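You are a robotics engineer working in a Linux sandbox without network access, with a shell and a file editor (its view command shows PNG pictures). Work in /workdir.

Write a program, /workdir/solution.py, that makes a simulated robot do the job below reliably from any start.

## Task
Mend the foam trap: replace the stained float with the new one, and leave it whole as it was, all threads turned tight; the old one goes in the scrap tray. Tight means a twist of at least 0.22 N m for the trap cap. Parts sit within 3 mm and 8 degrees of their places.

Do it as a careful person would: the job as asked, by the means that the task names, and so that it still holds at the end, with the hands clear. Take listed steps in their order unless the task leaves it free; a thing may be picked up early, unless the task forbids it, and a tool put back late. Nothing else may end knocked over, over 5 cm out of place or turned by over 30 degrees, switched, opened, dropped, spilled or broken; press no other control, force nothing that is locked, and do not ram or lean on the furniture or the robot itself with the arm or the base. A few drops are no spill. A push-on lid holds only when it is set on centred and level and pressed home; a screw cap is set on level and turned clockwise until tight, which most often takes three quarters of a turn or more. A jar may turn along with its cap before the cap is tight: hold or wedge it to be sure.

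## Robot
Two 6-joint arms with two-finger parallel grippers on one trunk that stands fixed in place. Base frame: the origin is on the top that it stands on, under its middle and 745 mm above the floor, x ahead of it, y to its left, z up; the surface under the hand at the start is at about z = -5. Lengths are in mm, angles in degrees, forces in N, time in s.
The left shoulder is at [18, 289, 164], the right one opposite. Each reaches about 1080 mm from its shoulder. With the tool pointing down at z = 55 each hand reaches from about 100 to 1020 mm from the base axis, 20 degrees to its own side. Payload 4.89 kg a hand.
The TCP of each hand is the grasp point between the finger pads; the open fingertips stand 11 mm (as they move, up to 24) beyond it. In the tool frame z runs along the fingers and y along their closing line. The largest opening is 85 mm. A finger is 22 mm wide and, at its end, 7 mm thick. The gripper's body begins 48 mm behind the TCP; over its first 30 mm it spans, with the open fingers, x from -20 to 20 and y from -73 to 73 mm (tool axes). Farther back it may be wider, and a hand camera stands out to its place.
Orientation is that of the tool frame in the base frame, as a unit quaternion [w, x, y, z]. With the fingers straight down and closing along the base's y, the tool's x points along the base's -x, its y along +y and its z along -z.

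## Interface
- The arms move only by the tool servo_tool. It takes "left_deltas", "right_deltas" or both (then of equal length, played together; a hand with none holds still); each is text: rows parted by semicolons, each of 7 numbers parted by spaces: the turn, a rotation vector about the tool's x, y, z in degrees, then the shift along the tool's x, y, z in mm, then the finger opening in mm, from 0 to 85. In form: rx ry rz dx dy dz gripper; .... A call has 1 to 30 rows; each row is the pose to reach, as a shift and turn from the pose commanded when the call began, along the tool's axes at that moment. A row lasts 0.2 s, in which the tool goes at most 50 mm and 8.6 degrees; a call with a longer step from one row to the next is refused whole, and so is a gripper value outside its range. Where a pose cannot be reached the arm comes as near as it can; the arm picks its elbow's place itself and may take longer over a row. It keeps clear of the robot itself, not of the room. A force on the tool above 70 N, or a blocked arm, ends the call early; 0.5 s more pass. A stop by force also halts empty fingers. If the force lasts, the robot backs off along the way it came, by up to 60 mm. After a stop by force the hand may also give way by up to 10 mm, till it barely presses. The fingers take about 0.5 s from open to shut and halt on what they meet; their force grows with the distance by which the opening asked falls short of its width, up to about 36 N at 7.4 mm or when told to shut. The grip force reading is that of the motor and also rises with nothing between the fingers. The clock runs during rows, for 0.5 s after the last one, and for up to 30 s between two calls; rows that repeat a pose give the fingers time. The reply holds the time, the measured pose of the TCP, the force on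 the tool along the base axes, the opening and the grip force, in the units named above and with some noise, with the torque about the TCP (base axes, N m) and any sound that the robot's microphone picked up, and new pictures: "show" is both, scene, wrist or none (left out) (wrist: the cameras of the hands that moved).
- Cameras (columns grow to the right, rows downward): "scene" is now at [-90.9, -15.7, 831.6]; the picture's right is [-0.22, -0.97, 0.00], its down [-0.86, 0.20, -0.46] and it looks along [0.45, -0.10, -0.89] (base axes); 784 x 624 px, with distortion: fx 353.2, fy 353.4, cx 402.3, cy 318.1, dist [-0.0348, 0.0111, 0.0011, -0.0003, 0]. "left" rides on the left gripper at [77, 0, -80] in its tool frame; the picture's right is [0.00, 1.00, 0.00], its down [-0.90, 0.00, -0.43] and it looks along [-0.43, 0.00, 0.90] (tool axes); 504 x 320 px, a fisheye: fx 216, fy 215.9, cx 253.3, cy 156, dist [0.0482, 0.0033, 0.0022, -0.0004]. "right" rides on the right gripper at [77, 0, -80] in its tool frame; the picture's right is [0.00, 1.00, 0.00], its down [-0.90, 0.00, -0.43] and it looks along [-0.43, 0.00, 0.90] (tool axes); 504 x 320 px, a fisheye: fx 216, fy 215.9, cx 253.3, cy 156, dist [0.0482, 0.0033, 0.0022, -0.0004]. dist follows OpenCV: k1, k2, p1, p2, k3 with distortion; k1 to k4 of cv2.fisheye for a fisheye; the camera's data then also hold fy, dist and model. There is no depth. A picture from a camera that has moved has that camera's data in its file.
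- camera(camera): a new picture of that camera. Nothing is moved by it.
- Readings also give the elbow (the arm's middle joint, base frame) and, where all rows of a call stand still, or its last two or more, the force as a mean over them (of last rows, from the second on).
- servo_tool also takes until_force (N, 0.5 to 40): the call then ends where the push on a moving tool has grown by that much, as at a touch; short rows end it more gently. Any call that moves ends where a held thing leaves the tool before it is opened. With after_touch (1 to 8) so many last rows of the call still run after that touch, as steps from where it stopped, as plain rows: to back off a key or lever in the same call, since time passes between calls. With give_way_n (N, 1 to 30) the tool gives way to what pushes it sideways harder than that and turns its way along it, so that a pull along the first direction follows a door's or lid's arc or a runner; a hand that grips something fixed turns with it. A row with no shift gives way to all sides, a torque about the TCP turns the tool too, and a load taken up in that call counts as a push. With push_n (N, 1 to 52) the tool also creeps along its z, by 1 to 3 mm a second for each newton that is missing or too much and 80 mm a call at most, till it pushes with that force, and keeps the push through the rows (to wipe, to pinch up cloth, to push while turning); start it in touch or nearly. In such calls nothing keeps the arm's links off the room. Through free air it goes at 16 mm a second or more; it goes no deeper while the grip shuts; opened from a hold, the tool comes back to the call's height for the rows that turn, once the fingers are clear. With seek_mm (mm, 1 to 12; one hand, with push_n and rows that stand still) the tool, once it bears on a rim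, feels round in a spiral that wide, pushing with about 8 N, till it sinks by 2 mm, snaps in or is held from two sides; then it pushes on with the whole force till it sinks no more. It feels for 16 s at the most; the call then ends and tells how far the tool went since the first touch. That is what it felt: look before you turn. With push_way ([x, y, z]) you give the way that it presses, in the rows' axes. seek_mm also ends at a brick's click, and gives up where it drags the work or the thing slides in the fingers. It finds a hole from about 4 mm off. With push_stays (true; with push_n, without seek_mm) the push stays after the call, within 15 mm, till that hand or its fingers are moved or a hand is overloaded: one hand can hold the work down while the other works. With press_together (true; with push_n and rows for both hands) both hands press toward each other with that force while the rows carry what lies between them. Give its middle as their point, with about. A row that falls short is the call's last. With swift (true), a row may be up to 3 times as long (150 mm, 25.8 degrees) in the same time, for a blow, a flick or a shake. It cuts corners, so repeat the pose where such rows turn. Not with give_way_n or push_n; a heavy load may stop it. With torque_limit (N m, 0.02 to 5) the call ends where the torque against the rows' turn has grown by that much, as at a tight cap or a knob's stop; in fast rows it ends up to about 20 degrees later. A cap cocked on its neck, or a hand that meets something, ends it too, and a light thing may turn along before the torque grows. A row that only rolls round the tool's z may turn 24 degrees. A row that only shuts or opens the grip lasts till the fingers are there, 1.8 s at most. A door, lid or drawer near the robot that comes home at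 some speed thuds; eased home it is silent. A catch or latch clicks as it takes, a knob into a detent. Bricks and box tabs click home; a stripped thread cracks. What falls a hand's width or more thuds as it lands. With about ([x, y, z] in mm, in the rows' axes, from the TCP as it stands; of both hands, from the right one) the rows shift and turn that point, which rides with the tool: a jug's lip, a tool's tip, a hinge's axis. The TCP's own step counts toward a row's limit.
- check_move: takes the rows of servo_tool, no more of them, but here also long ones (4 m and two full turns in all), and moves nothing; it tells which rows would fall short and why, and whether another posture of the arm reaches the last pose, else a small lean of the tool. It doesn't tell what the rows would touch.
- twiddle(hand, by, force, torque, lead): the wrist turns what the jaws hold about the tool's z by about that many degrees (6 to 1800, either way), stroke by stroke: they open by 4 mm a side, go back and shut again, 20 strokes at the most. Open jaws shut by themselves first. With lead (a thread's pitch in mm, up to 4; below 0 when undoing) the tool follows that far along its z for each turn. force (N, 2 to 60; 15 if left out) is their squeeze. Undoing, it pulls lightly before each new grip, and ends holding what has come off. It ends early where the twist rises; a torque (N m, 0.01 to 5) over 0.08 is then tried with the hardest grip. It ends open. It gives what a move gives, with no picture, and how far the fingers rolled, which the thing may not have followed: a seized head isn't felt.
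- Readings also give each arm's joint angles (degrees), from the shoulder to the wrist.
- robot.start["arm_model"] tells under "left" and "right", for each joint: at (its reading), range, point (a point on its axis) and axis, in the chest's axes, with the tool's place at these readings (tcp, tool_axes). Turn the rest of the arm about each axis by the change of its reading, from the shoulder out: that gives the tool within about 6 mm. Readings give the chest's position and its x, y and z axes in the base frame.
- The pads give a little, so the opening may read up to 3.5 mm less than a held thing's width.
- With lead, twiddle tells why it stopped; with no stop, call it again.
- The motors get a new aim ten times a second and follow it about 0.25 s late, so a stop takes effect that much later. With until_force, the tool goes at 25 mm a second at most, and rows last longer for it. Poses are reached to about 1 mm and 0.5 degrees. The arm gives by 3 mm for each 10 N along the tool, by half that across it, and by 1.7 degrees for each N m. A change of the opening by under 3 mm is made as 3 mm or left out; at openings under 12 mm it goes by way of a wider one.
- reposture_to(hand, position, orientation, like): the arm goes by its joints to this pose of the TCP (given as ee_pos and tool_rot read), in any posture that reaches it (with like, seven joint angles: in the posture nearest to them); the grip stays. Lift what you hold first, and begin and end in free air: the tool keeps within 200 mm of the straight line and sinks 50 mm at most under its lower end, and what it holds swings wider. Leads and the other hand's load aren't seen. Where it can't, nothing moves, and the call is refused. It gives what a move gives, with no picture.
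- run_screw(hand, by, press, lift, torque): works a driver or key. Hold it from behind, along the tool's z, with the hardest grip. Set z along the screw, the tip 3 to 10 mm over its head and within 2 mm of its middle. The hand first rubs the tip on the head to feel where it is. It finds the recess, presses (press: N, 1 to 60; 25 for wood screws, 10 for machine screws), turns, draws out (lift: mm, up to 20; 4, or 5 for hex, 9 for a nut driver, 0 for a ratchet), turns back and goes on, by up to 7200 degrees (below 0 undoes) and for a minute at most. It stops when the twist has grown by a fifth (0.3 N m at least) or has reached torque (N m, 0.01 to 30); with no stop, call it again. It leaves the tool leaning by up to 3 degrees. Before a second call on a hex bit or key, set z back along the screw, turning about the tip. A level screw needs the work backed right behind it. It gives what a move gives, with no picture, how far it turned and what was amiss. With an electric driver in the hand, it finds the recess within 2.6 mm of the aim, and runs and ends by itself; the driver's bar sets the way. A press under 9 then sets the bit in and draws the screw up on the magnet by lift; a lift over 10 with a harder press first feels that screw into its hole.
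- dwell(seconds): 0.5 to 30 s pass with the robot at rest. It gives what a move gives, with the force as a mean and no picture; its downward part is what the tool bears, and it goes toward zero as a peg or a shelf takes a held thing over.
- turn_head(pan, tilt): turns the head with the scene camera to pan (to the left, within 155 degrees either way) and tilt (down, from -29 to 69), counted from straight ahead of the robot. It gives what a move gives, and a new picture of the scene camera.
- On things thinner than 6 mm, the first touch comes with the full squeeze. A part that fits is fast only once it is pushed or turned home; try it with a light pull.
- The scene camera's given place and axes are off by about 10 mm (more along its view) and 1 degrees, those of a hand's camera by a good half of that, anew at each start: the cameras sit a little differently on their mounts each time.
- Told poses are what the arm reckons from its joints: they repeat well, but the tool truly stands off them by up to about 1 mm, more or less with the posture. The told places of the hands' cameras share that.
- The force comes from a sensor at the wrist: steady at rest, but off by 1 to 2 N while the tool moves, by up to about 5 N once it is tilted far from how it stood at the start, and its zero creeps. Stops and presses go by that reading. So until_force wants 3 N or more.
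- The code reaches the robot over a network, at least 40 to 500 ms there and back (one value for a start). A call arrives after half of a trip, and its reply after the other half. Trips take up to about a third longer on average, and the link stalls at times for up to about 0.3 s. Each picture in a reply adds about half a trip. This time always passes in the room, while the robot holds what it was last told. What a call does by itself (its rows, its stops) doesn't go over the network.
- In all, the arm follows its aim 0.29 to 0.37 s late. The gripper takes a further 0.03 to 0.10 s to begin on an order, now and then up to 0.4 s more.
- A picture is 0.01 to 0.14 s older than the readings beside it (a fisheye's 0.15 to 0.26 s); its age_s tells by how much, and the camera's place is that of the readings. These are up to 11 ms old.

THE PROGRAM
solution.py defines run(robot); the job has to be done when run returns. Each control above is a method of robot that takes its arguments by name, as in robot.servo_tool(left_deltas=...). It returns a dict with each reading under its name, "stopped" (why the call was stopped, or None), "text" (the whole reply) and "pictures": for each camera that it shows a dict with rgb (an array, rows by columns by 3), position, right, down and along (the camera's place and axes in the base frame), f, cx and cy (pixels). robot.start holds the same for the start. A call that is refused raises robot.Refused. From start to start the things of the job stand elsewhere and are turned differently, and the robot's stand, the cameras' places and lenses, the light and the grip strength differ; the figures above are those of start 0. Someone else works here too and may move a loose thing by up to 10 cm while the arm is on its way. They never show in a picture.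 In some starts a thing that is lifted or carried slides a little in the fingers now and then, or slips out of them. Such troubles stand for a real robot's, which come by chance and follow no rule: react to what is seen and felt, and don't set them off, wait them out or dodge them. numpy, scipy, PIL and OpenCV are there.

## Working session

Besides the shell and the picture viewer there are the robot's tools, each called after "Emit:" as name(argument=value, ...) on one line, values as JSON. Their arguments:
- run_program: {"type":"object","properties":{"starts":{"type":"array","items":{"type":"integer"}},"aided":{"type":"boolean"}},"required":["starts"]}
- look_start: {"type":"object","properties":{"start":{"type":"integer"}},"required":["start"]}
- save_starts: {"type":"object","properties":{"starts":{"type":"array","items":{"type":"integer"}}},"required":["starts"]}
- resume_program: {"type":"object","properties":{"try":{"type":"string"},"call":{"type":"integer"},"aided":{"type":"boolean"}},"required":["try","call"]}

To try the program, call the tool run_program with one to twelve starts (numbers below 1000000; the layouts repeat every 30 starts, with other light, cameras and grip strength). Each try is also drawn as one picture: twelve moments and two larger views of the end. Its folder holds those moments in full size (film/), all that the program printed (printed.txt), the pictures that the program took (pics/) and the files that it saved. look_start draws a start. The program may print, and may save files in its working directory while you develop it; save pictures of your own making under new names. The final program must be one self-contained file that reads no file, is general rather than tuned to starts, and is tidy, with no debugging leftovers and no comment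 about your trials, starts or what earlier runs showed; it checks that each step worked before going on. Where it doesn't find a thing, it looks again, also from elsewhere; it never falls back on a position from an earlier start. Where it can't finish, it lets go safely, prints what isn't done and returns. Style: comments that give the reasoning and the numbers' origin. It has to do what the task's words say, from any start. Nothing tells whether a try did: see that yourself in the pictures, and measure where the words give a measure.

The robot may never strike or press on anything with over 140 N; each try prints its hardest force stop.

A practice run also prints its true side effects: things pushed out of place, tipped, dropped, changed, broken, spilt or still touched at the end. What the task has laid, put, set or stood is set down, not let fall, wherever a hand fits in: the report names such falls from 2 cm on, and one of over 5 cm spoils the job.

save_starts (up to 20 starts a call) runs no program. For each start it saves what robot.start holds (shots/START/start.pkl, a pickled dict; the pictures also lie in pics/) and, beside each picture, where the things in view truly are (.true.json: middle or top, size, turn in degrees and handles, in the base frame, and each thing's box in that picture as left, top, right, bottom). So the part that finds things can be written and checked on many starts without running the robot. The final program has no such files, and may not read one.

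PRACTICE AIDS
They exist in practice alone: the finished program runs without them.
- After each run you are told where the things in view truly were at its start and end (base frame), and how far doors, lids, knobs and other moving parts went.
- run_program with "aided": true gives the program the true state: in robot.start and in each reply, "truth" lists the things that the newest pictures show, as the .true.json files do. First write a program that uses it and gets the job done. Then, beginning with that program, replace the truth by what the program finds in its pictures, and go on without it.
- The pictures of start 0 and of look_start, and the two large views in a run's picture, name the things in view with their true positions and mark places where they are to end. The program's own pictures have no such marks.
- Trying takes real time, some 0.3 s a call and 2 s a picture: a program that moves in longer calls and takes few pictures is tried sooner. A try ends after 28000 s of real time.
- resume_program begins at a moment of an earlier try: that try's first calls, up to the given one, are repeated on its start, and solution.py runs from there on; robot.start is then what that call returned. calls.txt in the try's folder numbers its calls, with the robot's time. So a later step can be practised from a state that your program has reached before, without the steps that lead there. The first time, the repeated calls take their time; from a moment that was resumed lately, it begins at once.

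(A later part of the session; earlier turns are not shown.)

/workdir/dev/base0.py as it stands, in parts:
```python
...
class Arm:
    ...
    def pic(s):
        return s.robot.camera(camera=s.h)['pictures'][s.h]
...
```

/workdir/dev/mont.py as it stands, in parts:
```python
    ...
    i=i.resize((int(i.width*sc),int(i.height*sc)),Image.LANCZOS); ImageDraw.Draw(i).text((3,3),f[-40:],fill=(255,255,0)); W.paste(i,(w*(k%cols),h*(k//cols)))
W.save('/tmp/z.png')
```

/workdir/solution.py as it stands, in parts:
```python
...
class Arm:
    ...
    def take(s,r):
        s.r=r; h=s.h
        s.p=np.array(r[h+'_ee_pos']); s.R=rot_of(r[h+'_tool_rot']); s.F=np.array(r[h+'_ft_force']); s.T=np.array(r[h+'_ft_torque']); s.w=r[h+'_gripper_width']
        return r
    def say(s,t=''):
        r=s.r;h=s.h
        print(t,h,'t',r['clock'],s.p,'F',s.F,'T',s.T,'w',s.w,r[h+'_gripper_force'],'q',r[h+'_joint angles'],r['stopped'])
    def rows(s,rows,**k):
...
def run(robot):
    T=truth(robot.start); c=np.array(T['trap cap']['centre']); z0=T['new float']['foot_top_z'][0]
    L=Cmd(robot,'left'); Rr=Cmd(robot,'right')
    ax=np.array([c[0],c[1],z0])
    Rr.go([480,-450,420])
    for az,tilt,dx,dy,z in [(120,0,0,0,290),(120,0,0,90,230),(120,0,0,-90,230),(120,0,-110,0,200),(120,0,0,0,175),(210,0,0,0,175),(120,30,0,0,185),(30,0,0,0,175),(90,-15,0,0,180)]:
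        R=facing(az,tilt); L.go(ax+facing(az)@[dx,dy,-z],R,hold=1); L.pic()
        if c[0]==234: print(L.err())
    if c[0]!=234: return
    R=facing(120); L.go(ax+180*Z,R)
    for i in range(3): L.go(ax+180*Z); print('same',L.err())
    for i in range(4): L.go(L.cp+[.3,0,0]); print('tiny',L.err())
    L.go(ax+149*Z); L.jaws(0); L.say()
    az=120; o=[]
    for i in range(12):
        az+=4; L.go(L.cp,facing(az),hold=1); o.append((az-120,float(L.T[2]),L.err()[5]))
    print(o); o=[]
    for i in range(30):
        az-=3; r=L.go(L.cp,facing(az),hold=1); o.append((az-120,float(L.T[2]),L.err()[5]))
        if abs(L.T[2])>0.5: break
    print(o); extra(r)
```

```bash
cd /workdir; cat > dev/v0.py <<'E'
import numpy as np, cv2, json, glob, pickle
from scipy.spatial.transform import Rotation
from scipy.optimize import least_squares
from scipy.ndimage import map_coordinates
from PIL import Image
UP=np.array([0,0,1.])
def load(f):
    d=json.load(open(f[:-4]+'.json')); d['rgb']=np.array(Image.open(f).convert('RGB')); return d
def truth(s):
    T={}
    for c in ['scene','left','right']:
        for t in json.load(open(f'/workdir/shots/{s}/pics/000_{c}.true.json'))['things']: T[t['name']]=t
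    return T
class View:
    def __init__(s,pic,fix=np.zeros(6)):
        s.pic=pic; s.rgb=cv2.GaussianBlur(pic['rgb'].astype(np.float32),(0,0),0.7); s.mount(fix)
    def mount(s,fix):
        A=np.array([s.pic[k] for k in('right','down','along')],float).T
        s.eye=np.array(s.pic['position'])+A@fix[:3]; s.axes=A@Rotation.from_rotvec(fix[3:],degrees=True).as_matrix()
    def project(s,P):
        c=(np.asarray(P)-s.eye)@s.axes; p=s.pic; k=p['dist']
        r=np.maximum(np.hypot(c[...,0],c[...,1]),1e-9); t=np.arctan2(r,c[...,2])
        g=t*(1+k[0]*t**2+k[1]*t**4+k[2]*t**6+k[3]*t**8)/r
        return np.stack([p['f']*g*c[...,0]+p['cx'],p['fy']*g*c[...,1]+p['cy']],-1)
def sample(im,px): return map_coordinates(im,[px[...,1],px[...,0]],order=1,mode='nearest')
def rings(prof,n=48):
    a=np.arange(n)*2*np.pi/n
    return np.concatenate([np.c_[r*np.cos(a),r*np.sin(a),np.full(n,h)] for r,h in prof])
def edges(v,ch,P,reach,least):
    px=v.project(P); i=cv2.convexHull(px.astype(np.float32),returnPoints=False)[:,0]; px=px[i]
    t=np.roll(px,-1,0)-np.roll(px,1,0); n=np.c_[t[:,1],-t[:,0]]; n/=np.linalg.norm(n,axis=1)[:,None]
    n*=np.sign(((px-px.mean(0))*n).sum(1))[:,None]
    s=np.arange(-reach,reach+.01,.1); q=px[:,None]+s[:,None]*n[:,None]
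    st=sample(ch,q-n[:,None])-sample(ch,q+n[:,None]); j=st.argmax(1); ok=(st.max(1)>least)&(j>0)&(j<len(s)-1)
    return i[ok],q[np.arange(len(j)),j][ok],n[ok]
E
cat > /tmp/a.py <<'E'
import sys; sys.path.insert(0,'/workdir/dev')
from v0 import *
crops=[]
for s in (1,4,13,25):
    T=truth(s); foot=np.array(T['trap cap']['centre'][:2]+[T['trap cap']['foot_top_z'][0]])
    V=[View(load(f)) for f in sorted(glob.glob(f'runs/010_start{s}/pics/*left.png'))[1:]]
    B=[]
    for v in V:
        c=v.project(foot+27*UP); red=v.rgb[...,0]-v.rgb[...,1]
        n,l,st,ce=cv2.connectedComponentsWithStats((red>40).astype(np.uint8)); B.append(ce[1:][np.argmin(np.linalg.norm(ce[1:]-c,axis=1)+1000*(st[1:,4]<20))])
    def f0(x):
        r=[]
        for v,b in zip(V,B): v.mount(x[:6]); r+=list(v.project(foot+x[6:9]+27*UP)-b)
        return np.r_[r,x[:3]/30,x[3:6]/3]
    o=least_squares(f0,np.zeros(9)); print(s,'blob',o.x.round(2),'rms',o.fun[:18].std().round(2))
    x=np.r_[o.x,27,5,25,5.5,0]
    def prof(x): return [rings([(x[9],x[10]),(x[9],x[11])]),rings([(x[12],x[11]),(x[12],29)],24)]
    for reach in (4,2.5,2):
        E=[]
        for v in V:
            v.mount(x[:6])
            for k,(P,ch,le) in enumerate(zip(prof(x),[-v.rgb[...,1],v.rgb[...,0]-v.rgb[...,1]],(12,12))): E.append((v,k,*edges(v,ch,P+foot+x[6:9],reach,le)))
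        def f(x):
            P=prof(x); r=[]
            for v,k,i,q,n in E: v.mount(x[:6]); r.append(((v.project(P[k][i]+foot+x[6:9])-q)*n).sum(1)+x[13])
            return np.concatenate(r)
        o=least_squares(f,x,loss='soft_l1',f_scale=.3); x=o.x
    print('   edge',x.round(2),np.median(abs(o.fun)).round(2))
    for v in (V[4],V[6]):
        im=cv2.resize(v.pic['rgb'],None,fx=3,fy=3,interpolation=cv2.INTER_CUBIC)
        for w,k,i,q,n in E:
            if w is v:
                for p in q: cv2.circle(im,tuple(np.round(p*3+1).astype(int)),1,(255,255,0),-1)
        c=(v.project(foot+20*UP)*3).astype(int); crops.append(im[c[1]-170:c[1]+170,c[0]-170:c[0]+170])
Image.fromarray(np.vstack([np.hstack(crops[::2]),np.hstack(crops[1::2])])).save('/tmp/z.png')
E
python3 -c "
import numpy as np; np.set_printoptions(suppress=True,linewidth=200); exec(open('/tmp/a.py').read())"
```

```text
1 blob [ 0.08 -1.98 -4.62 -0.23  0.21  0.94 -0.05  0.15  0.98] rms 0.23
   edge [ 0.27 -1.84 -4.73 -0.41  0.18  0.95  0.12  0.02  1.96 26.68  3.85 22.53  6.18 -1.01] 0.37
4 blob [ 2.19  2.   -6.7  -0.28 -0.23 -0.29  0.52 -0.25 -0.12] rms 0.4
   edge [ 2.12  1.97 -5.87 -0.52 -0.22 -0.35  0.48 -0.45  0.89 26.55  3.56 22.07  6.02 -0.88] 0.38
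13 blob [ 8.7  -1.62  2.94 -0.45 -0.13 -0.01 -0.19 -0.53 -1.33] rms 0.72
   edge [ 8.28 -0.39  4.52 -0.38 -0.02 -0.06 -0.08 -0.51 -0.07 26.73  3.99 22.12  6.01 -0.83] 0.34
25 blob [  0.07  -2.27 -13.77   0.1   -0.5    0.02   0.26   0.2   -0.02] rms 0.21
   edge [ -0.07  -3.22 -14.92  -0.41  -0.44   0.04   0.33   0.04   1.47  26.96   3.69  22.16   6.31  -1.15] 0.35
```

View /tmp/z.png

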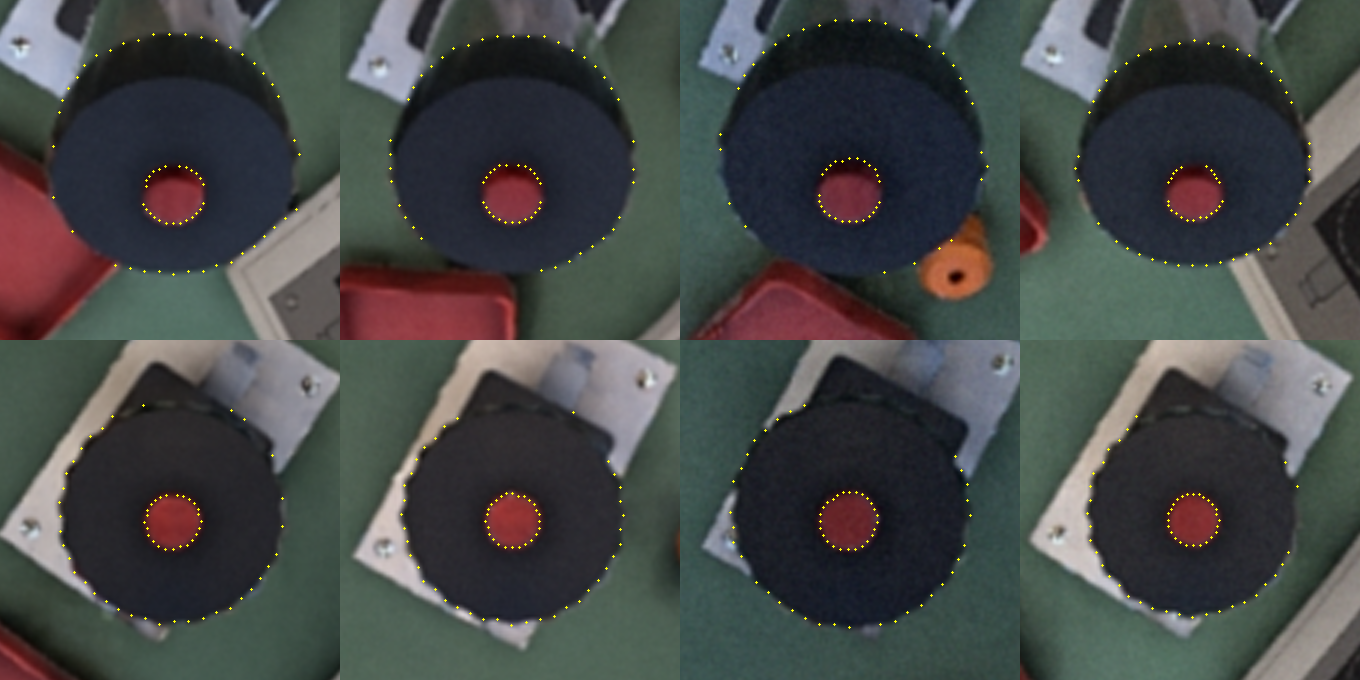

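```bash
cd /workdir; cat > /tmp/a.py <<'E'
import sys; sys.path.insert(0,'/workdir/dev')
from v0 import *
np.set_printoptions(suppress=True,linewidth=200)
def proj(p,P):
    c=(np.asarray(P,float)-p['position'])@np.array([p[k] for k in('right','down','along')]).T
    x=c[...,:2]/c[...,2:]; r2=(x**2).sum(-1,keepdims=True); k=p['dist']
    return x*(1+k[0]*r2+k[1]*r2**2)*[p['f'],p['fy']]+[p['cx'],p['cy']]
C={k:[] for k in('mat','float','tray','button','cap','paper')}
for s in range(40):
    p=pickle.load(open(f'shots/{s}/start.pkl','rb'))['pictures']['scene']; T=truth(s); rgb=p['rgb'].astype(float)
    g=np.stack(np.meshgrid(np.arange(80,400,10),np.arange(-250,250,10),[-5]),-1).reshape(-1,3); q=proj(p,g).astype(int)
    mat=np.median(rgb[q[:,1],q[:,0]],0); C['mat'].append(mat); n=cv2.GaussianBlur(rgb,(0,0),.7)/mat*[78,110,90]
    def best(P,fn,r=12):
        u,v=proj(p,P).astype(int); w=n[v-r:v+r,u-r:u+r].reshape(-1,3); i=np.argmax(fn(w)); return w[i],(u-r+i%(2*r),v-r+i//(2*r))
    C['float'].append(best(T['new float']['centre'],lambda w:w[:,0]-w[:,2])[0])
    b,(u,v)=best(np.array(T['trap cap']['centre'])+14*UP,lambda w:w[:,0]-2*w[:,1]+w[:,2]); C['button'].append(b); C['cap'].append(n[v,u+8])
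    t=T['scrap tray']; C['tray'].append(best(t.get('top',t.get('centre')),lambda w:w[:,0]-w[:,1],4)[0])
    if 'leaflet' in T: u,v=proj(p,T['leaflet']['centre']).astype(int); C['paper'].append(np.median(n[v-20:v+20,u-30:u+30].reshape(-1,3),0))
for k,v in C.items(): print(k,np.percentile(v,[3,50,97],axis=0).round().tolist())
# triangulate leaflet corners and the mast from calibrated hand views of start 1
V=[View(load(f),np.array([.1,-1.9,-4.7,-.25,.2,.95])) for f in sorted(glob.glob('runs/010_start1/pics/*left.png'))]
T=truth(1); l=T['leaflet']; a=np.radians(l['yaw']+90); R=Rotation.from_euler('z',a).as_matrix(); c=np.array(l['centre'][:2]+[-4.])
def draw(im,v,P,col):
    P=np.array(P,float); Q=np.concatenate([np.linspace(P[i],P[(i+1)%len(P)],12) for i in range(len(P))])
    for p in v.project(Q): cv2.circle(im,tuple(np.round(p*1.5).astype(int)),1,col,-1)
out=[]
V=[V[0],V[1],View(load('runs/004_start0/pics/028_right.png')),View(load('runs/009_start0/pics/104_left.png'))]
for k,v in enumerate(V):
    im=cv2.resize(v.pic['rgb'],None,fx=1.5,fy=1.5)
    if k<2: draw(im,v,c+np.array([[-96,-210,0],[-96,210,0],[55,210,265],[55,-210,265]])@R.T,(255,255,0))
    draw(im,v,[[65,-28,120],[65,28,120],[-70,28,120],[-70,-28,120]],(255,0,255)); draw(im,v,rings([(60,0)],8),(0,255,255)); draw(im,v,[[0,0,120],[-60,0,600]],(255,0,0))
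    out.append(im)
Image.fromarray(np.vstack([np.hstack(out[:2]),np.hstack(out[2:])])).save('/tmp/z.png')
E
python3 /tmp/a.py
```

```text
mat [[66.0, 85.0, 72.0], [76.0, 96.0, 85.0], [93.0, 118.0, 110.0]]
float [[177.0, 104.0, 55.0], [197.0, 119.0, 63.0], [223.0, 138.0, 80.0]]
tray [[135.0, 55.0, 54.0], [145.0, 69.0, 67.0], [161.0, 76.0, 75.0]]
button [[132.0, 67.0, 71.0], [153.0, 79.0, 80.0], [174.0, 90.0, 94.0]]
cap [[46.0, 56.0, 63.0], [52.0, 61.0, 68.0], [55.0, 64.0, 72.0]]
paper [[133.0, 147.0, 139.0], [146.0, 158.0, 146.0], [156.0, 168.0, 155.0]]
```

View /tmp/z.png

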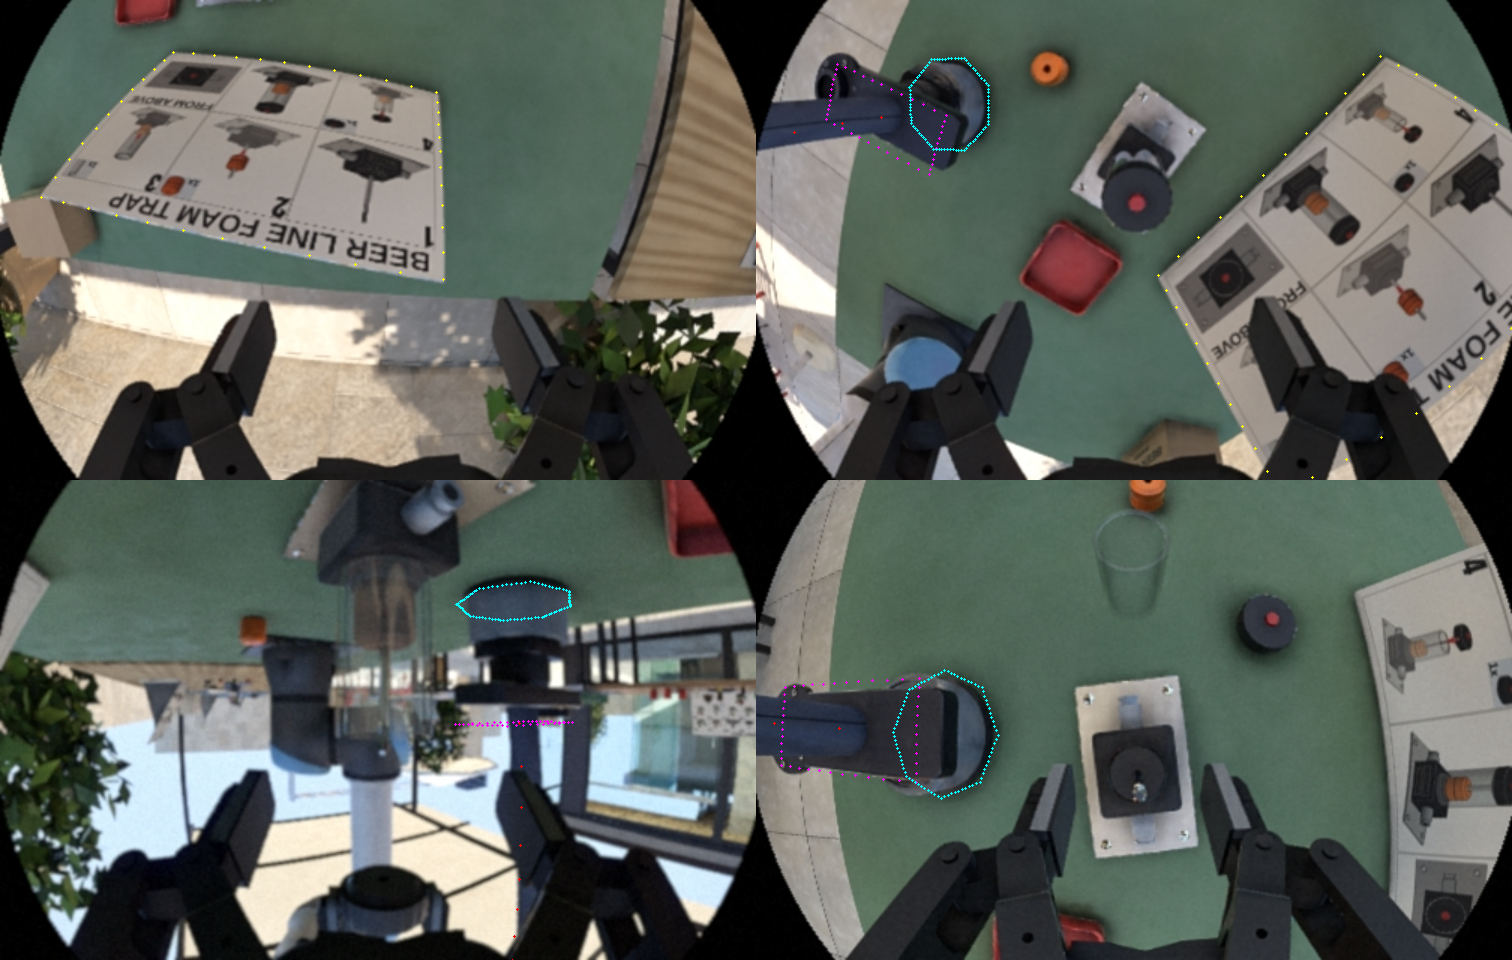

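```bash
cd /workdir; cat > dev/p1.py <<'E'
"""Replace the stained float of a beer line foam trap.

The trap is a body screwed to the table, with an upright rod. The float slides
on the rod, the clear tube stands round it, and the cap is screwed onto the rod.
So: cap off, tube off, old float into the tray, new float on, tube on, cap on.

The left arm does all of it, since the tray may stand too near the right arm's
foot for that arm, and since one arm repeats its own errors. Its camera is first
calibrated on the cap's red button; from then on each part is measured just
before it is gripped, and again in the fingers before it is put anywhere.

Lengths are in mm, angles in degrees, forces in N. Sizes of things are their
nominal ones, or were measured in pictures from the calibrated hand camera.
"""
from collections import namedtuple

import cv2
import numpy as np
from scipy.ndimage import map_coordinates
from scipy.optimize import least_squares
from scipy.spatial.transform import Rotation

UP = np.array([0.0, 0.0, 1.0])

# Heights above the table in the whole trap: the foot of each part, the rod's end.
TUBE_SEAT, FLOAT_SEAT, CAP_SEAT, ROD_TOP = 40.0, 49.0, 125.0, 139.0
BUTTON_TOP = CAP_SEAT + 29.0
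PITCH = 1.5             # of the rod's thread; three turns of it hold the cap
TIGHT = 0.35            # N m: the 0.22 asked for, and four times the sensor's noise
TRAY = (110.0, 100.0, 22.0)
LEAFLET = (420.0, 151.0, 265.0)     # width, and how far back and up its top edge lies
BENCH = ((-60.0, 620.0), (-480.0, 480.0))   # x and y between which things are sought
MAT = np.array([78.0, 110.0, 90.0])     # each picture is scaled to give the mat this colour


class Trouble(Exception):
    """A step has failed in spite of retries."""


class Retake(Exception):
    """The part is out of the fingers before it is in its place."""


# --------------------------------------------------------------------- geometry

def turn(vector):
    """The matrix of a rotation vector in degrees."""
    return Rotation.from_rotvec(vector, degrees=True).as_matrix()


def turn_vector(matrix):
    return Rotation.from_matrix(matrix).as_rotvec(degrees=True)


def heading(azimuth):
    return np.array([np.cos(np.radians(azimuth)), np.sin(np.radians(azimuth)), 0.0])


def azimuth_of(vector):
    return np.degrees(np.arctan2(vector[1], vector[0]))


def apart(a, b):
    """Distance seen from above."""
    return np.linalg.norm(np.asarray(a)[..., :2] - np.asarray(b)[..., :2], axis=-1)


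def facing(azimuth, tilt):
    """Tool axes: fingers down, camera toward `azimuth`, then the fingers swung that way by `tilt`.

    A positive tilt thus brings the camera over what the fingers hold.
    """
    x = heading(azimuth)
    return np.column_stack([x, np.cross(-UP, x), -UP]) @ turn([0, tilt, 0])


def rings(*profile):
    """Points round a turned part, from (radius, height) pairs."""
    a = np.linspace(0, 2 * np.pi, 48, endpoint=False)
    return np.vstack([np.c_[r * np.cos(a), r * np.sin(a), np.full(a.size, h)] for r, h in profile])


def bench_grid(step, z):
    x, y = np.meshgrid(np.arange(*BENCH[0], step), np.arange(*BENCH[1], step), indexing="ij")
    return np.stack([x, y, np.full(x.shape, z)], -1)


def on_bench(point):
    return all(low < value < high for value, (low, high) in zip(point, BENCH))


def fingertip(opening):
    """How far the tips stand beyond the TCP: they swing on an arc from 24 (shut) to 11 (open)."""
    return 24.0 - 13.0 * (opening / 85.0) ** 2.5


# --------------------------------------------------------------------- pictures

class View:
    """A picture, with its camera model and with colours evened out by those of the mat."""

    def __init__(self, picture, mount_error=(0.0,) * 6):
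        self.picture = picture
        self.focal = np.array([picture["f"], picture.get("fy", picture["f"])])
        self.centre = np.array([picture["cx"], picture["cy"]])
        self.remount(mount_error)

        # The lens as a table: angle off the axis against radius in the picture.
        k = picture.get("dist", np.zeros(5))
        if picture.get("model") == "fisheye":
            a = np.linspace(0, 1.6, 400)
            radii = a * (1 + k[0] * a**2 + k[1] * a**4 + k[2] * a**6 + k[3] * a**8)
        else:
            a = np.linspace(0, 1.2, 400)
            t = np.tan(a)
            radii = t * (1 + k[0] * t**2 + k[1] * t**4 + k[4] * t**6)
        self.angles, self.radii = a, radii

        rgb = cv2.GaussianBlur(np.asarray(picture["rgb"], np.float32), (0, 0), 0.7)
        rows, columns = np.indices(rgb.shape[:2])
        # The fisheye's picture ends in black at 1.15 focal lengths from its middle.
        off_middle = np.hypot(columns - self.centre[0], rows - self.centre[1])
        self.open = (off_middle < 1.13 * self.focal[0]).astype(np.uint8)

        red, green, blue = np.moveaxis(rgb * (MAT / self.mat_colour(rgb)).astype(np.float32), -1, 0)
        self.channel = {"red": red, "hole": -red, "dark": -green, "pale": blue, "bore": -blue,
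                        "warm": 150 * (red - blue) / (red + blue + 30)}
        warm = (red > 1.15 * green) & (red > 1.7 * blue) & (green > 1.25 * blue)
        self.mask = {"red": (red > 1.35 * green) & (red > 1.25 * blue) & (red > 45) & ~warm,
                     "warm": warm & (red > 30),
                     "dark": (green < 75) & (red < 1.2 * green) & (green < 1.13 * blue),
                     "paper": (red > 110) & (green > 120) & (blue > 110),
                     "mat": (green > 1.22 * red) & (green > 1.1 * blue) & (green > 55)}

    def mat_colour(self, rgb):
        """The median of the greener half of what the picture shows of the bench."""
        px = self.project(bench_grid(15, 0.0))
        columns, rows = px[self.shows(px)].astype(int).T
        seen = rgb[rows, columns] if len(rows) > 20 else rgb.reshape(-1, 3)
        greenness = 2 * seen[:, 1] - seen[:, 0] - seen[:, 2]
        return np.maximum(np.median(seen[greenness >= np.median(greenness)], axis=0), 1.0)

    def remount(self, error):
        """Correct the camera's told place by a shift and a turn in its own axes."""
        told = np.column_stack([self.picture[key] for key in ("right", "down", "along")])
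        self.eye = self.picture["position"] + told @ error[:3]
        self.axes = told @ turn(error[3:])

    def project(self, points):
        local = (points - self.eye) @ self.axes
        off_axis = np.maximum(np.hypot(local[..., :1], local[..., 1:2]), 1e-9)
        radius = np.interp(np.arctan2(off_axis, local[..., 2:]), self.angles, self.radii)
        return self.centre + self.focal * local[..., :2] * radius / off_axis

    def place(self, px, z):
        """Where the rays through these pixels meet the level plane at height z."""
        flat = (px - self.centre) / self.focal
        radius = np.maximum(np.linalg.norm(flat, axis=-1, keepdims=True), 1e-9)
        angle = np.interp(radius, self.radii, self.angles)
        ray = np.concatenate([flat * np.sin(angle) / radius, np.cos(angle)], -1) @ self.axes.T
        return self.eye + ray * (z - self.eye[2]) / np.minimum(ray[..., 2:], -1e-3)

    def scale(self, point):
        """Pixels to a millimetre at this point."""
        return self.focal[0] / np.linalg.norm(point - self.eye)

    @staticmethod
    def sample(image, px):
        return map_coordinates(image.astype(np.float32, copy=False), [px[..., 1], px[..., 0]], order=1)

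    def shows(self, px):
        return self.sample(self.open, px) > 0.99

    def hide(self, points):
        """Leave out of all searches what this convex body covers."""
        hull = cv2.convexHull(np.round(self.project(points)).astype(np.int32))
        cv2.fillConvexPoly(self.open, hull, 0)

    def share(self, colour, points):
        """The share of these points, as far as they are in view, that has this colour."""
        px = self.project(points)
        px = px[self.shows(px)]
        return self.sample(self.mask[colour], px).mean() if len(px) else 0.0

    def blobs(self, colour, z):
        """Patches of a colour, taken to lie at height z: middle, width in mm, pixels."""
        count, labels, stats, middles = cv2.connectedComponentsWithStats(self.open * self.mask[colour])
        for i in range(1, count):
            middle = self.place(middles[i], z)
            if stats[i, cv2.CC_STAT_AREA] >= 5 and on_bench(middle):
                width = 2 * np.sqrt(stats[i, cv2.CC_STAT_AREA] / np.pi) / self.scale(middle)
                yield middle, width, np.argwhere(labels == i)[:, ::-1].astype(float)


# ------------------------------------------------------------------------ parts

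Place = namedtuple("Place", "foot axes")    # the middle of a part's underside; its axis is axes[:, 2]
Outline = namedtuple("Outline", "points channel least_step")    # `channel` falls outward across it


def upright(foot):
    return Place(np.array(foot, float), np.eye(3))


class Part:
    """A turned part: its shape, how it is gripped and where it was last known to be."""

    def __init__(self, name, radius, height, seat, outlines, grip_height, tilts):
        self.name, self.radius, self.height, self.seat = name, radius, height, seat
        self.outlines, self.grip_height, self.tilts = outlines, grip_height, tilts
        self.place = None
        self.mounted = False

    def point(self, height, place=None):
        foot, axes = place or self.place
        return foot + height * axes[:, 2]

    def middle(self, place=None):
        return self.point(self.height / 2, place)

    def hull(self):
        return self.place.foot + rings((self.radius, 0), (self.radius, self.height)) @ self.place.axes.T


def make_cap():
    # Gripped so that the tips end just above the tube, which is only 2 mm narrower.
    return Part("cap", 27.0, 29.0, CAP_SEAT,
                [Outline(rings((26.4, 5), (26.4, 22.5)), "dark", 10), Outline(rings((5.5, 29)), "red", 20)],
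                grip_height=16.0, tilts=(0, 30))


def make_tube():
    # Of the clear tube only the cut upper edge shows well, as a pale ring.
    return Part("tube", 26.0, 90.0, TUBE_SEAT,
                [Outline(rings((26, 90)), "pale", 6), Outline(rings((23, 90)), "bore", 6)],
                grip_height=66.0, tilts=(0, 30))


def make_float(name):
    # Upright, the palm meets the rod before the pads have a good hold; 25 degrees clear it.
    return Part(name, 17.0, 33.0, FLOAT_SEAT,
                [Outline(rings((13, 0), (17, 4), (17, 29), (13, 33)), "warm", 15),
                 Outline(rings((4.6, 33)), "hole", 12)],
                grip_height=18.0, tilts=(30, 40))


def find_edges(view, outline, place, reach):
    """Seek an outline's edge within `reach` pixels of where `place` puts it.

    Gives the part's points for which one was found, the edge's pixels, its
    normals, and the number of points in view.
    """
    def project(points):
        return view.project(place.foot + points @ place.axes.T)

    order = cv2.convexHull(project(outline.points).astype(np.float32), returnPoints=False)[:, 0]
    corners = outline.points[np.r_[order, order[0]]]
    run = np.r_[0, np.cumsum(np.linalg.norm(np.diff(project(corners), axis=0), axis=1))]
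    evenly = np.linspace(0, run[-1], 48, endpoint=False)
    points = np.column_stack([np.interp(evenly, run, column) for column in corners.T])

    px = project(points)
    normals = (np.roll(px, -1, 0) - np.roll(px, 1, 0))[:, ::-1] * [1, -1]
    normals /= np.maximum(np.linalg.norm(normals, axis=1, keepdims=True), 1e-9)
    normals *= np.sign(np.sum(normals * (px - px.mean(0))))
    across = normals[:, None]
    probes = px[:, None] + np.linspace(-reach, reach, 41)[:, None] * across
    channel = view.channel[outline.channel]
    steps = (view.sample(channel, probes - across) - view.sample(channel, probes + across)) * view.shows(probes)
    best = steps.argmax(1)
    in_view = view.shows(px)
    found = in_view & (steps.max(1) > outline.least_step) & (best > 0) & (best < 40)
    return points[found], probes[np.arange(48), best][found], normals[found], in_view.sum()


def fit(view, part, place, freedoms, reaches=(5, 3, 2)):
    """Move a part until its outlines lie on the picture's edges.

    Each row of `freedoms` is a shift and a turn about the grip that it may make.
    Gives the place, and the share of the outlines in view that bears it out.
    """
    def moved(amounts):
        twist = amounts @ freedoms
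        pivot, rotation = part.point(part.grip_height, place), turn(twist[3:])
        return Place(pivot + twist[:3] + rotation @ (place.foot - pivot), rotation @ place.axes)

    def misses(amounts):
        foot, axes = moved(amounts)
        return np.r_[np.sum((view.project(foot + points @ axes.T) - px) * normals, 1), 0.02 * amounts]

    support = 0.0
    for reach in reaches:
        *edges, in_view = zip(*(find_edges(view, outline, place, reach) for outline in part.outlines))
        points, px, normals = map(np.vstack, edges)
        if len(points) < 16:
            return place, 0.0
        result = least_squares(misses, np.zeros(len(freedoms)), loss="cauchy", f_scale=reach / 4, ftol=1e-4)
        place = moved(result.x)
        support = np.sum(np.abs(result.fun[:len(points)]) < 1.2) / max(sum(in_view), 60)
    return place, support


SLIDE_ON_TABLE = np.eye(6)[:2]


# --------------------------------------------------------------- finding things

def find_button(view, z):
    """The pixel at the middle of the cap's button: an 11 mm red spot amid black, at height z."""
    for middle, width, px in view.blobs("red", z):
        if 7 < width < 16 and view.share("dark", middle + rings((14, -6), (20, -6))) > 0.75:
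            # The lit top alone counts, not the dim side: weigh by what lies over half its red.
            span = int(np.ceil(9 * view.scale(middle)))
            window = np.round(px.mean(0)) + np.mgrid[-span:span + 1, -span:span + 1].reshape(2, -1).T
            if view.shows(window).all():
                red = view.sample(view.channel["red"], window)
                low, high = np.percentile(red, [30, 92])
                return np.average(window, axis=0, weights=np.clip((red - low) / (high - low) - 0.3, 0, 0.4))
    return None


def find_tray(view, table):
    """The tray's place: a red patch that fills a rectangle of the tray's size."""
    for _, width, px in view.blobs("red", table + TRAY[2]):
        if width > 60:
            rim = view.place(px, table + TRAY[2])[:, :2].astype(np.float32)
            middle, sides, angle = cv2.minAreaRect(rim)
            if abs(max(sides) - TRAY[0]) < 14 and abs(min(sides) - TRAY[1]) < 12:
                return Place(np.array([*middle, table]), turn(angle * UP))
    return None


def leaflet_points(foot, azimuth, across, upward):
    """Points of the leaflet's plane: `across` in half widths, `upward` from 0 (foot) to 1 (top)."""
    slope = LEAFLET[1] * heading(azimuth) + LEAFLET[2] * UP
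    sideways = LEAFLET[0] / 2 * heading(azimuth + 90)
    return foot[..., None, :] + np.outer(across, sideways) + np.outer(upward, slope)


def find_leaflet(view, table):
    """The middle of the leaflet's foot and the way that it leans, or None.

    Paper must lie just inside its foot and lower sides, and none just outside.
    """
    paper = cv2.GaussianBlur(view.mask["paper"].astype(np.float32), (0, 0), 1.5)
    along, rise = np.linspace(-0.9, 0.9, 12), np.tile(np.linspace(0.05, 0.4, 4), 2)
    sides = np.repeat([-1.0, 1.0], 4)
    feet = bench_grid(6, table).reshape(-1, 3)
    feet = feet[feet[:, 0] > 200]
    best, found = 0.35, None
    for azimuth in np.arange(-42, 43, 2.0):
        inside, outside = (
            view.sample(paper, view.project(leaflet_points(
                feet, azimuth, np.r_[along, sides * (1 - inset)], np.r_[np.full(12, inset), rise])))
            for inset in (0.04, -0.04))
        score = (inside - outside).mean(1)
        if score.max() > best:
            best, found = score.max(), (feet[score.argmax()], azimuth)
    return found


def pale_rings(view, z, radius):
    """The likeliest middles of a pale ring of this radius that lies level at height z."""
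    step = 1.5
    grid = bench_grid(step, z)
    px = view.project(grid)
    flat = view.sample(view.channel["pale"], px)
    # A thin bright line, capped so that a faint whole ring beats a strong arc.
    line = np.clip(flat - cv2.GaussianBlur(flat, (0, 0), 2.5), -6, 6) * view.shows(px)
    off = step * np.hypot(*np.mgrid[-22:23, -22:23]) - radius
    on, beside = np.abs(off) < 1.4, (np.abs(off) > 3) & (np.abs(off) < 6)
    score = cv2.filter2D(line, -1, (on / on.sum() - beside / beside.sum()).astype(np.float32))
    peaks = (score == cv2.dilate(score, np.ones((9, 9)))) & (score > 2.5)
    return grid[peaks][np.argsort(-score[peaks])[:4]]


def find_standing(view, part, floor):
    """The place of a part that stands upright at height `floor`, or None."""
    top = floor + part.height
    if part.name == "cap":
        button = find_button(view, top)
        guesses = [] if button is None else [view.place(button, top)]
    elif part.name == "tube":
        guesses = pale_rings(view, top, part.radius - 1.5)
    else:
        # The lit side of the new float has a red of about 200, that of the stained one about 100.
        guesses = [middle for middle, width, px in view.blobs("warm", floor + part.height / 2)
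                   if 22 < width < 48
                   and (np.percentile(view.sample(view.channel["red"], px), 85) > 145) == (part.name == "new float")]
    fits = [fit(view, part, upright([*guess[:2], floor]), SLIDE_ON_TABLE) for guess in guesses]
    place, support = max(fits, key=lambda result: result[1], default=(None, 0.0))
    return place if support > 0.5 else None


def calibrate(sightings, button):
    """The hand camera's mounting error and the button's true place, from (view, pixel) pairs.

    Weak priors (the 5 mm and half a degree told of the mount, against 0.2 px of noise) steady the fit.
    """
    def misses(unknowns):
        for view, _ in sightings:
            view.remount(unknowns[:6])
        seen = [view.project(unknowns[6:]) - px for view, px in sightings]
        return np.r_[np.ravel(seen), 0.03 * unknowns[:3], 0.4 * unknowns[3:6]]

    rough = least_squares(misses, np.r_[np.zeros(6), button])
    result = least_squares(misses, rough.x, loss="soft_l1", f_scale=0.4)
    return result.x[:6], result.x[6:], np.sqrt(np.mean(result.fun[:-6] ** 2))
E
cat > dev/off.py <<'E'
import sys,json,glob,pickle,time; sys.path.insert(0,'/workdir/dev')
from PIL import Image
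from p1 import *
import p1
np.set_printoptions(suppress=True,linewidth=200,precision=2)
def load(f):
    d=json.load(open(f[:-4]+'.json')); d={k:(np.array(v) if isinstance(v,list) else v) for k,v in d.items()}; d['rgb']=np.array(Image.open(f).convert('RGB')); return d
def truth(s):
    T={}
    for c in ['scene','left','right']:
        for t in json.load(open(f'/workdir/shots/{s}/pics/000_{c}.true.json'))['things']: t.setdefault('centre',t.get('top')); t['centre']=np.array(t['centre']); T[t['name']]=t
    return T
E
cat > /tmp/a.py <<'E'
exec(open('/workdir/dev/off.py').read())
eb=[];el=[]
for s in range(40):
    v=View(pickle.load(open(f'shots/{s}/start.pkl','rb'))['pictures']['scene']); T=truth(s)
    b=find_button(v,149); t0=time.time(); l=find_leaflet(v,-5); dt=time.time()-t0
    if b is None or l is None: print(s,'miss',b,l); continue
    e=(v.place(b,149)-T['trap cap']['centre'])[:2]; eb.append(e)
    if 'leaflet' in T: a=T['leaflet']['yaw']+90; el.append([*((l[0]-T['leaflet']['centre']+96*heading(a))[:2]-e),l[1]-a])
print('button',np.abs(eb).max(0),'leaflet',np.mean(el,0),np.min(el,0),np.max(el,0),dt)
for s in (1,4,13,25):
    T=truth(s); z0=T['new float']['foot_top_z'][0]
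    V=[View(load(f)) for f in sorted(glob.glob(f'runs/010_start{s}/pics/*left.png'))[1:]]
    S=[(v,find_button(v,149)) for v in V]; print([p is not None for v,p in S]); S=[x for x in S if x[1] is not None]
    m,b,r=calibrate(S,S[0][0].place(S[0][1],149)); print(s,m,b-[*T['trap cap']['centre'][:2],z0+154],round(r,2))
    for v in V: v.remount(m)
    z=b[2]-154
    def show(p,c): return None if p is None else (p.foot-c)[:2].round(1).tolist()
    print(' cap',[show(find_standing(v,make_cap(),z+125),b) for v in V])
    print(' nf',[show(find_standing(v,make_float('new float'),z),T['new float']['centre']) for v in V])
    print(' tray',[show(find_tray(v,z),T['scrap tray']['centre']) for v in V])
fs=sorted(glob.glob('runs/005_start0/pics/*left.png'))[5:]+sorted(glob.glob('runs/009_start0/pics/*left.png'))[:9]
print([show(find_standing(View(load(f)),make_tube(),-5),np.array([180.3,129.8,0])) for f in fs])
E
python3 /tmp/a.py
```

```text
button [255.31 233.92] leaflet [-159.94  113.68    0.56] [-238.82  -38.31   -2.  ] [-49.79 243.7    4.  ] 2.0691211223602295
[True, True, True, False, True, True, True, True, True]
1 [-0.16 -1.69 -4.42 -0.22  0.29  0.78] [-0.01  0.2   0.56] 0.21
 cap [[-0.2, -0.0], [0.1, -0.4], [0.1, -0.2], None, [0.1, -0.3], [0.4, -0.2], [-0.1, 0.3], [-0.2, -0.2], [0.0, -0.6]]
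 nf [[1.4, 0.1], [1.2, -1.1], [-0.4, -1.1], None, [1.3, -0.5], [0.1, 0.2], [0.9, -1.2], [-0.8, -1.1], [0.4, -1.5]]
 tray [[0.3, 3.6], [1.6, 5.7], [-1.3, 3.1], [0.1, 2.0], [0.7, 5.4], [-0.5, 2.9], [0.4, 3.3], [0.8, 4.1], None]
[True, True, True, False, True, True, True, True, True]
4 [ 2.07  2.96 -5.85 -0.12 -0.19 -0.37] [ 0.54 -0.17 -0.06] 0.21
 cap [[0.0, -0.1], [-0.2, -0.1], [-0.2, 0.0], None, [-0.1, -0.5], [0.2, 0.2], [-0.1, 0.4], [-0.0, -0.4], [-0.2, -0.6]]
 nf [[-0.6, 1.4], [0.5, 0.3], None, [-0.2, 1.5], [0.0, 0.6], None, None, [0.7, -0.4], [-0.2, -0.1]]
 tray [[-1.5, 4.9], None, [-2.4, 5.5], [-1.4, 4.5], None, [-2.1, 1.9], None, [1.1, 4.5], [-2.4, 9.6]]
[True, True, True, False, True, True, True, True, True]
13 [ 8.17  0.28  4.86 -0.13 -0.   -0.  ] [-0.16 -0.51 -0.98] 0.11
 cap [[-0.0, 0.0], [0.1, -0.1], [0.1, -0.1], None, [-0.0, -0.2], [0.4, -0.1], [0.0, 0.6], [-0.4, 0.1], [-0.0, -0.5]]
 nf [[1.6, -1.1], [0.3, -1.5], [-0.4, 0.6], [1.2, -1.8], [1.6, -1.5], [1.2, -0.3], [0.9, -1.0], [0.4, -0.0], [1.3, -0.8]]
 tray [[-0.3, 5.1], None, [-3.0, 4.1], [-0.2, 3.4], None, [-2.8, 4.1], None, [1.5, 5.6], None]
[True, True, True, True, True, True, True, True, True]
25 [  0.19  -2.47 -14.26   0.    -0.55   0.04] [ 0.25  0.26 -0.44] 0.2
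 cap [[-0.1, 0.1], [-0.2, -0.1], [0.2, -0.1], [0.2, -0.4], [0.1, -0.6], [0.2, 0.2], [-0.3, 0.4], [-0.0, -0.3], [0.2, -0.8]]
 nf [None, None, None, None, None, [0.3, 0.9], [-0.6, 0.7], [-0.5, 1.3], None]
 tray [[-0.5, 4.9], [1.2, 5.0], [-2.3, 4.1], [0.4, 3.6], [-0.5, 6.1], [-0.4, 2.8], None, [2.8, 6.7], None]
[[-0.0, -0.2], [-0.8, -1.0], None, None, None, None, None, [-2.1, -2.1], [-3.6, -10.1], [-1.9, -2.6], [0.5, -0.4], None, [-1.8, -2.1], [-1.6, -2.2]]
```

```bash
cd /workdir; python3 - <<'E'
s=open('dev/p1.py').read()
s=s.replace("""    def __init__(self, picture, mount_error=(0.0,) * 6):
        self.picture = picture
""","""    def __init__(self, picture, mount_error=(0.0,) * 6, leaflet=None):
        self.picture, self.leaflet = picture, leaflet
""")
s=s.replace("""    def blobs(self, colour, z):""","""    def could_see(self, point):
        \"\"\"False off the bench and behind the leaflet, whose pictures look like the real parts.\"\"\"
        if self.leaflet is not None:
            near, far = (leaflet_frame(self.leaflet, p) for p in (self.eye, point))
            if near[2] > 0 > far[2]:
                across, upward, _ = near + (far - near) * near[2] / (near[2] - far[2])
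                if abs(across) < LEAFLET_SIZE[0] / 2 and 0 < upward < LEAFLET_SIZE[1]:
                    return False
        return on_bench(point)

    def blobs(self, colour, z):""")
s=s.replace(">= 5 and on_bench(middle)",">= 5 and self.could_see(middle)")
s=s.replace("LEAFLET = (420.0, 151.0, 265.0)     # width, and how far back and up its top edge lies","LEAFLET_SIZE, LEAFLET_LEAN = (420.0, 305.0), 30.0")
a=s.index("def leaflet_points"); b=s.index("def pale_rings")
s=s[:a]+'''def find_leaflet(view, table):
    """The leaflet's place: paper must lie just inside its foot and lower sides, and none just outside."""
    paper = cv2.GaussianBlur(view.mask["paper"].astype(np.float32), (0, 0), 1.5)
    half = LEAFLET_SIZE[0] / 2

    def border(inset):
        return np.array([(x, inset, 0) for x in np.linspace(-0.9, 0.9, 10) * half]
                        + [(side * (half - inset), y, 0) for side in (-1, 1) for y in (20, 70, 120)])

    feet = bench_grid(7, table).reshape(-1, 1, 3)
    feet = feet[feet[:, 0, 0] > 200]
    best, found = 0.35, None
    for azimuth in np.arange(-45, 46, 2.5):
        axes = turn((azimuth - 90) * UP) @ turn([90 - LEAFLET_LEAN, 0, 0])
        inside, outside = (view.sample(paper, view.project(feet + border(inset) @ axes.T)) for inset in (10, -10))
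        score = (inside - outside).mean(1)
        if score.max() > best:
            best, found = score.max(), Place(feet[score.argmax(), 0], axes)
    return found


'''+s[b:]
s=s.replace('''def fingertip(opening):''','''def leaflet_frame(leaflet, points):
    """Points as seen from the middle of the leaflet's foot: across it, up its face, out of its face."""
    return (points - leaflet.foot) @ leaflet.axes


def fingertip(opening):''')
s=s.replace("    return grid[peaks][np.argsort(-score[peaks])[:4]]","    return [point for point in grid[peaks][np.argsort(-score[peaks])] if view.could_see(point)][:4]")
open('dev/p1.py','w').write(s)
E
cat > dev/p2.py <<'E'


# ------------------------------------------------------------------------- arms

Pose = namedtuple("Pose", "tcp azimuth tilt")   # see facing()


class Arm:
    """Moves one hand in the base frame, and keeps its latest readings."""

    def __init__(self, robot, side):
        self.robot, self.side = robot, side
        self.foot = np.array(robot.start["arm_model"][side]["point"][0])
        self.read(robot.start)
        self.opening = min(self.width, 85.0)
        self.adopt_pose()

    def read(self, reply):
        self.position = np.array(reply[self.side + "_ee_pos"])
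        self.axes = Rotation.from_quat(np.roll(reply[self.side + "_tool_rot"], -1)).as_matrix()
        self.force = np.array(reply[self.side + "_ft_force"])
        self.width = reply[self.side + "_gripper_width"]
        self.joints = reply[self.side + "_joint angles"]
        return reply["stopped"]

    def adopt_pose(self):
        """Take the measured, nearly upright pose for the commanded one."""
        self.aim_axes = self.axes
        # The azimuth is counted on without wrapping, in step with the last joint.
        swing = -self.joints[0] if self.side == "left" else self.joints[0]
        about = 180 + swing + self.joints[6]
        azimuth = about + (azimuth_of(self.axes[:, 0]) - about + 180) % 360 - 180
        self.aim = Pose(self.position, azimuth, 0.0)

    def deltas(self, poses):
        rows = [np.r_[turn_vector(self.aim_axes.T @ facing(*pose[1:])),
                      (pose.tcp - self.aim.tcp) @ self.aim_axes, self.opening] for pose in poses]
        return {self.side + "_deltas": ";".join(" ".join(f"{value:.3f}" for value in row) for row in rows)}

    def between(self, poses, step, turn_step):
        """Straight ways through these poses, cut into steps."""
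        start, steps = np.hstack(self.aim), []
        for pose in poses:
            change = np.hstack(pose) - start
            count = int(max(np.linalg.norm(change[:3]) / step, np.linalg.norm(change[3:]) / turn_step)) + 1
            steps += [Pose(at[:3], *at[3:]) for at in np.linspace(start, start + change, count + 1)[1:]]
            start = start + change
        return steps

    def reaches(self, *poses):
        return "fall short" not in self.robot.check_move(**self.deltas(self.between(poses, 150, 45)))["text"]

    def move(self, *poses, step=40.0, **stops):
        """Go through the poses and come to rest. Gives the reason if the robot stopped short."""
        rows = self.between(poses, step, 7.5) + [poses[-1]]
        for first in range(0, len(rows), 22):     # 22 rows turn by less than half a turn
            batch, start = rows[first:first + 22], self.aim
            stopped = self.read(self.robot.servo_tool(**self.deltas(batch), **stops))
            self.aim = batch[-1]
            if stopped or np.linalg.norm(self.position - self.aim.tcp) > 8:
                self.aim = start
                self.stop_on(self.between(batch, 0.1, 0.5))
                return stopped or "the arm fell short"
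            self.aim_axes = facing(*self.aim[1:])
        return None

    def stop_on(self, way):
        """After a stop the commanded pose is the point of the way that the tool got to."""
        turned = Rotation.from_matrix([self.axes.T @ facing(*pose[1:]) for pose in way]).magnitude()
        gaps = np.linalg.norm([pose.tcp - self.position for pose in way], axis=1)
        nearest = np.argmin(np.hypot(gaps, np.degrees(turned)))
        self.aim, self.aim_axes = way[nearest], facing(*way[nearest][1:])
        if gaps[nearest] > 2.5:
            self.aim, self.aim_axes = self.aim._replace(tcp=self.position), self.axes

    def shift(self, offset, **how):
        return self.move(self.aim._replace(tcp=self.aim.tcp + offset), **how)

    def feel(self, z, force):
        """Go straight up or down to height z, until something resists with `force`."""
        far = abs(z - self.aim.tcp[2]) > 25
        return self.shift((z - self.aim.tcp[2]) * UP, step=5.0 if far else 2.0, until_force=force)

    def settle(self, pose):
        """Come to a pose in free air. Each move lands up to half a millimetre off, so half of the miss is made up."""
        for _ in range(4):
            self.move(pose, step=10.0)
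            miss, skew = self.position - pose.tcp, turn_vector(self.axes @ self.aim_axes.T)
            if np.linalg.norm(miss[:2]) < 0.45 and np.linalg.norm(skew) < 0.4:
                return
            self.aim = self.aim._replace(tcp=(self.aim.tcp + self.position) / 2)
            self.aim_axes = turn(skew / 2) @ self.aim_axes

    def fingers(self, opening):
        self.opening = opening
        self.read(self.robot.servo_tool(**{self.side + "_deltas": ";".join([f"0 0 0 0 0 0 {opening:.1f}"] * 3)}))

    def twiddle(self, **how):
        stopped = self.read(self.robot.twiddle(hand=self.side, **how))
        self.adopt_pose()
        return stopped or ""

    def wrist(self, pose):
        """For the left arm: the middles of its two housings before the hand's, and its last joint's angle.

        They lie 242 behind the TCP, 100 across, and 127 to the side (from arm_model).
        """
        axes = facing(*pose[1:])
        knuckle = pose.tcp - 242 * axes[:, 2]
        offset = np.degrees(np.arcsin(min(1.0, 134 / apart(knuckle, self.foot))))
        sideways = heading(azimuth_of(knuckle - self.foot) + offset + 90)
        back = np.cross(sideways, axes[:, 2])
        back /= np.linalg.norm(back)
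        return knuckle + 100 * back, knuckle + 100 * back + 127 * sideways, azimuth_of(back @ axes)

    def balls(self, pose, opening):
        """Balls (x, y, z, radius) that cover the fingers, the gripper, its camera and the wrist."""
        half, tip = opening / 2, fingertip(opening)
        balls = [(0, 0, -105, 40), (0, 0, -145, 44), (0, 0, -190, 50), (0, 0, -242, 64),
                 (77, 0, -88, 25), (50, 0, -110, 25)]
        for side in (-1, 1):
            balls += [(x, side * (half + 4), z, 6.5) for x in (-6, 6) for z in (tip - 5, tip - 16, -8)]
            balls += [(0, side * (half + 14), -24, 16), (0, side * (half + 16), -42, 20), (0, side * 42, -66, 26)]
        balls = np.array(balls, float)
        balls[:, :3] = pose.tcp + balls[:, :3] @ facing(*pose[1:]).T
        return np.vstack([balls] + [[*middle, 66] for middle in self.wrist(pose)[:2]])

    def finger_hulls(self):
        """The corners of the pads and of their links, as the hand's camera sees them."""
        half, tip = self.width / 2, fingertip(self.width)
        pad = [(x, y, z) for x in (-12, 12) for y in (half - 0.7, half + 9) for z in (tip + 1.5, -22)]
        link = [(x, y, z) for x in (-20, 20)
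                for y, z in ((half, -22), (half + 28, -18), (half + 45, -55), (half / 3, -60))]
        return [self.position + (np.array(corners) * [1, side, 1]) @ self.axes.T
                for corners in (pad, link) for side in (-1, 1)]


# ---------------------------------------------------------------------- the job

GRIP_DEPTH = 10.0   # a part's grip point lies this far beyond the TCP, in the pads' outer half
# The camera mast as upright cylinders (x, y, radius, height): foot, bracket, post.
MAST = [(0, 0, 62, 60), (52, 0, 36, 112), (10, 0, 40, 112), (-45, 0, 50, 112), (-12, 0, 36, 900)]


class Job:
    def __init__(self, robot):
        self.robot = robot
        self.arm = Arm(robot, "left")
        self.cap, self.tube = make_cap(), make_tube()
        self.old, self.new = make_float("stained float"), make_float("new float")
        self.parts = (self.cap, self.tube, self.old, self.new)
        self.mount_error = np.zeros(6)
        self.table = -5.0       # as told, until it is measured
        self.trap = self.tray = self.leaflet = self.overview = None
        self.held = None        # the part in the fingers ...
        self.hold = None        # ... and its place in the tool's frame
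        self.hold_seen = None   # ... and what the camera made of that place

    def steps(self):
        return [("finding the trap, the tray and the new float", self.survey),
                ("unscrewing the cap", self.unscrew_cap),
                ("laying the cap aside", lambda: self.bring(self.cap, self.lay_aside)),
                ("taking the tube off", lambda: self.bring(self.tube, self.lay_aside)),
                ("putting the stained float in the tray", lambda: self.bring(self.old, self.lay_in_tray)),
                ("putting the new float on the rod", lambda: self.bring(self.new, self.thread_float)),
                ("putting the tube back", lambda: self.bring(self.tube, self.seat_tube)),
                ("putting the cap back", lambda: self.bring(self.cap, self.set_cap)),
                ("turning the cap tight", self.tighten_cap)]

    # ------------------------------------------------------------------ looking

    def look(self):
        picture = self.robot.camera(camera="left")["pictures"]["left"]
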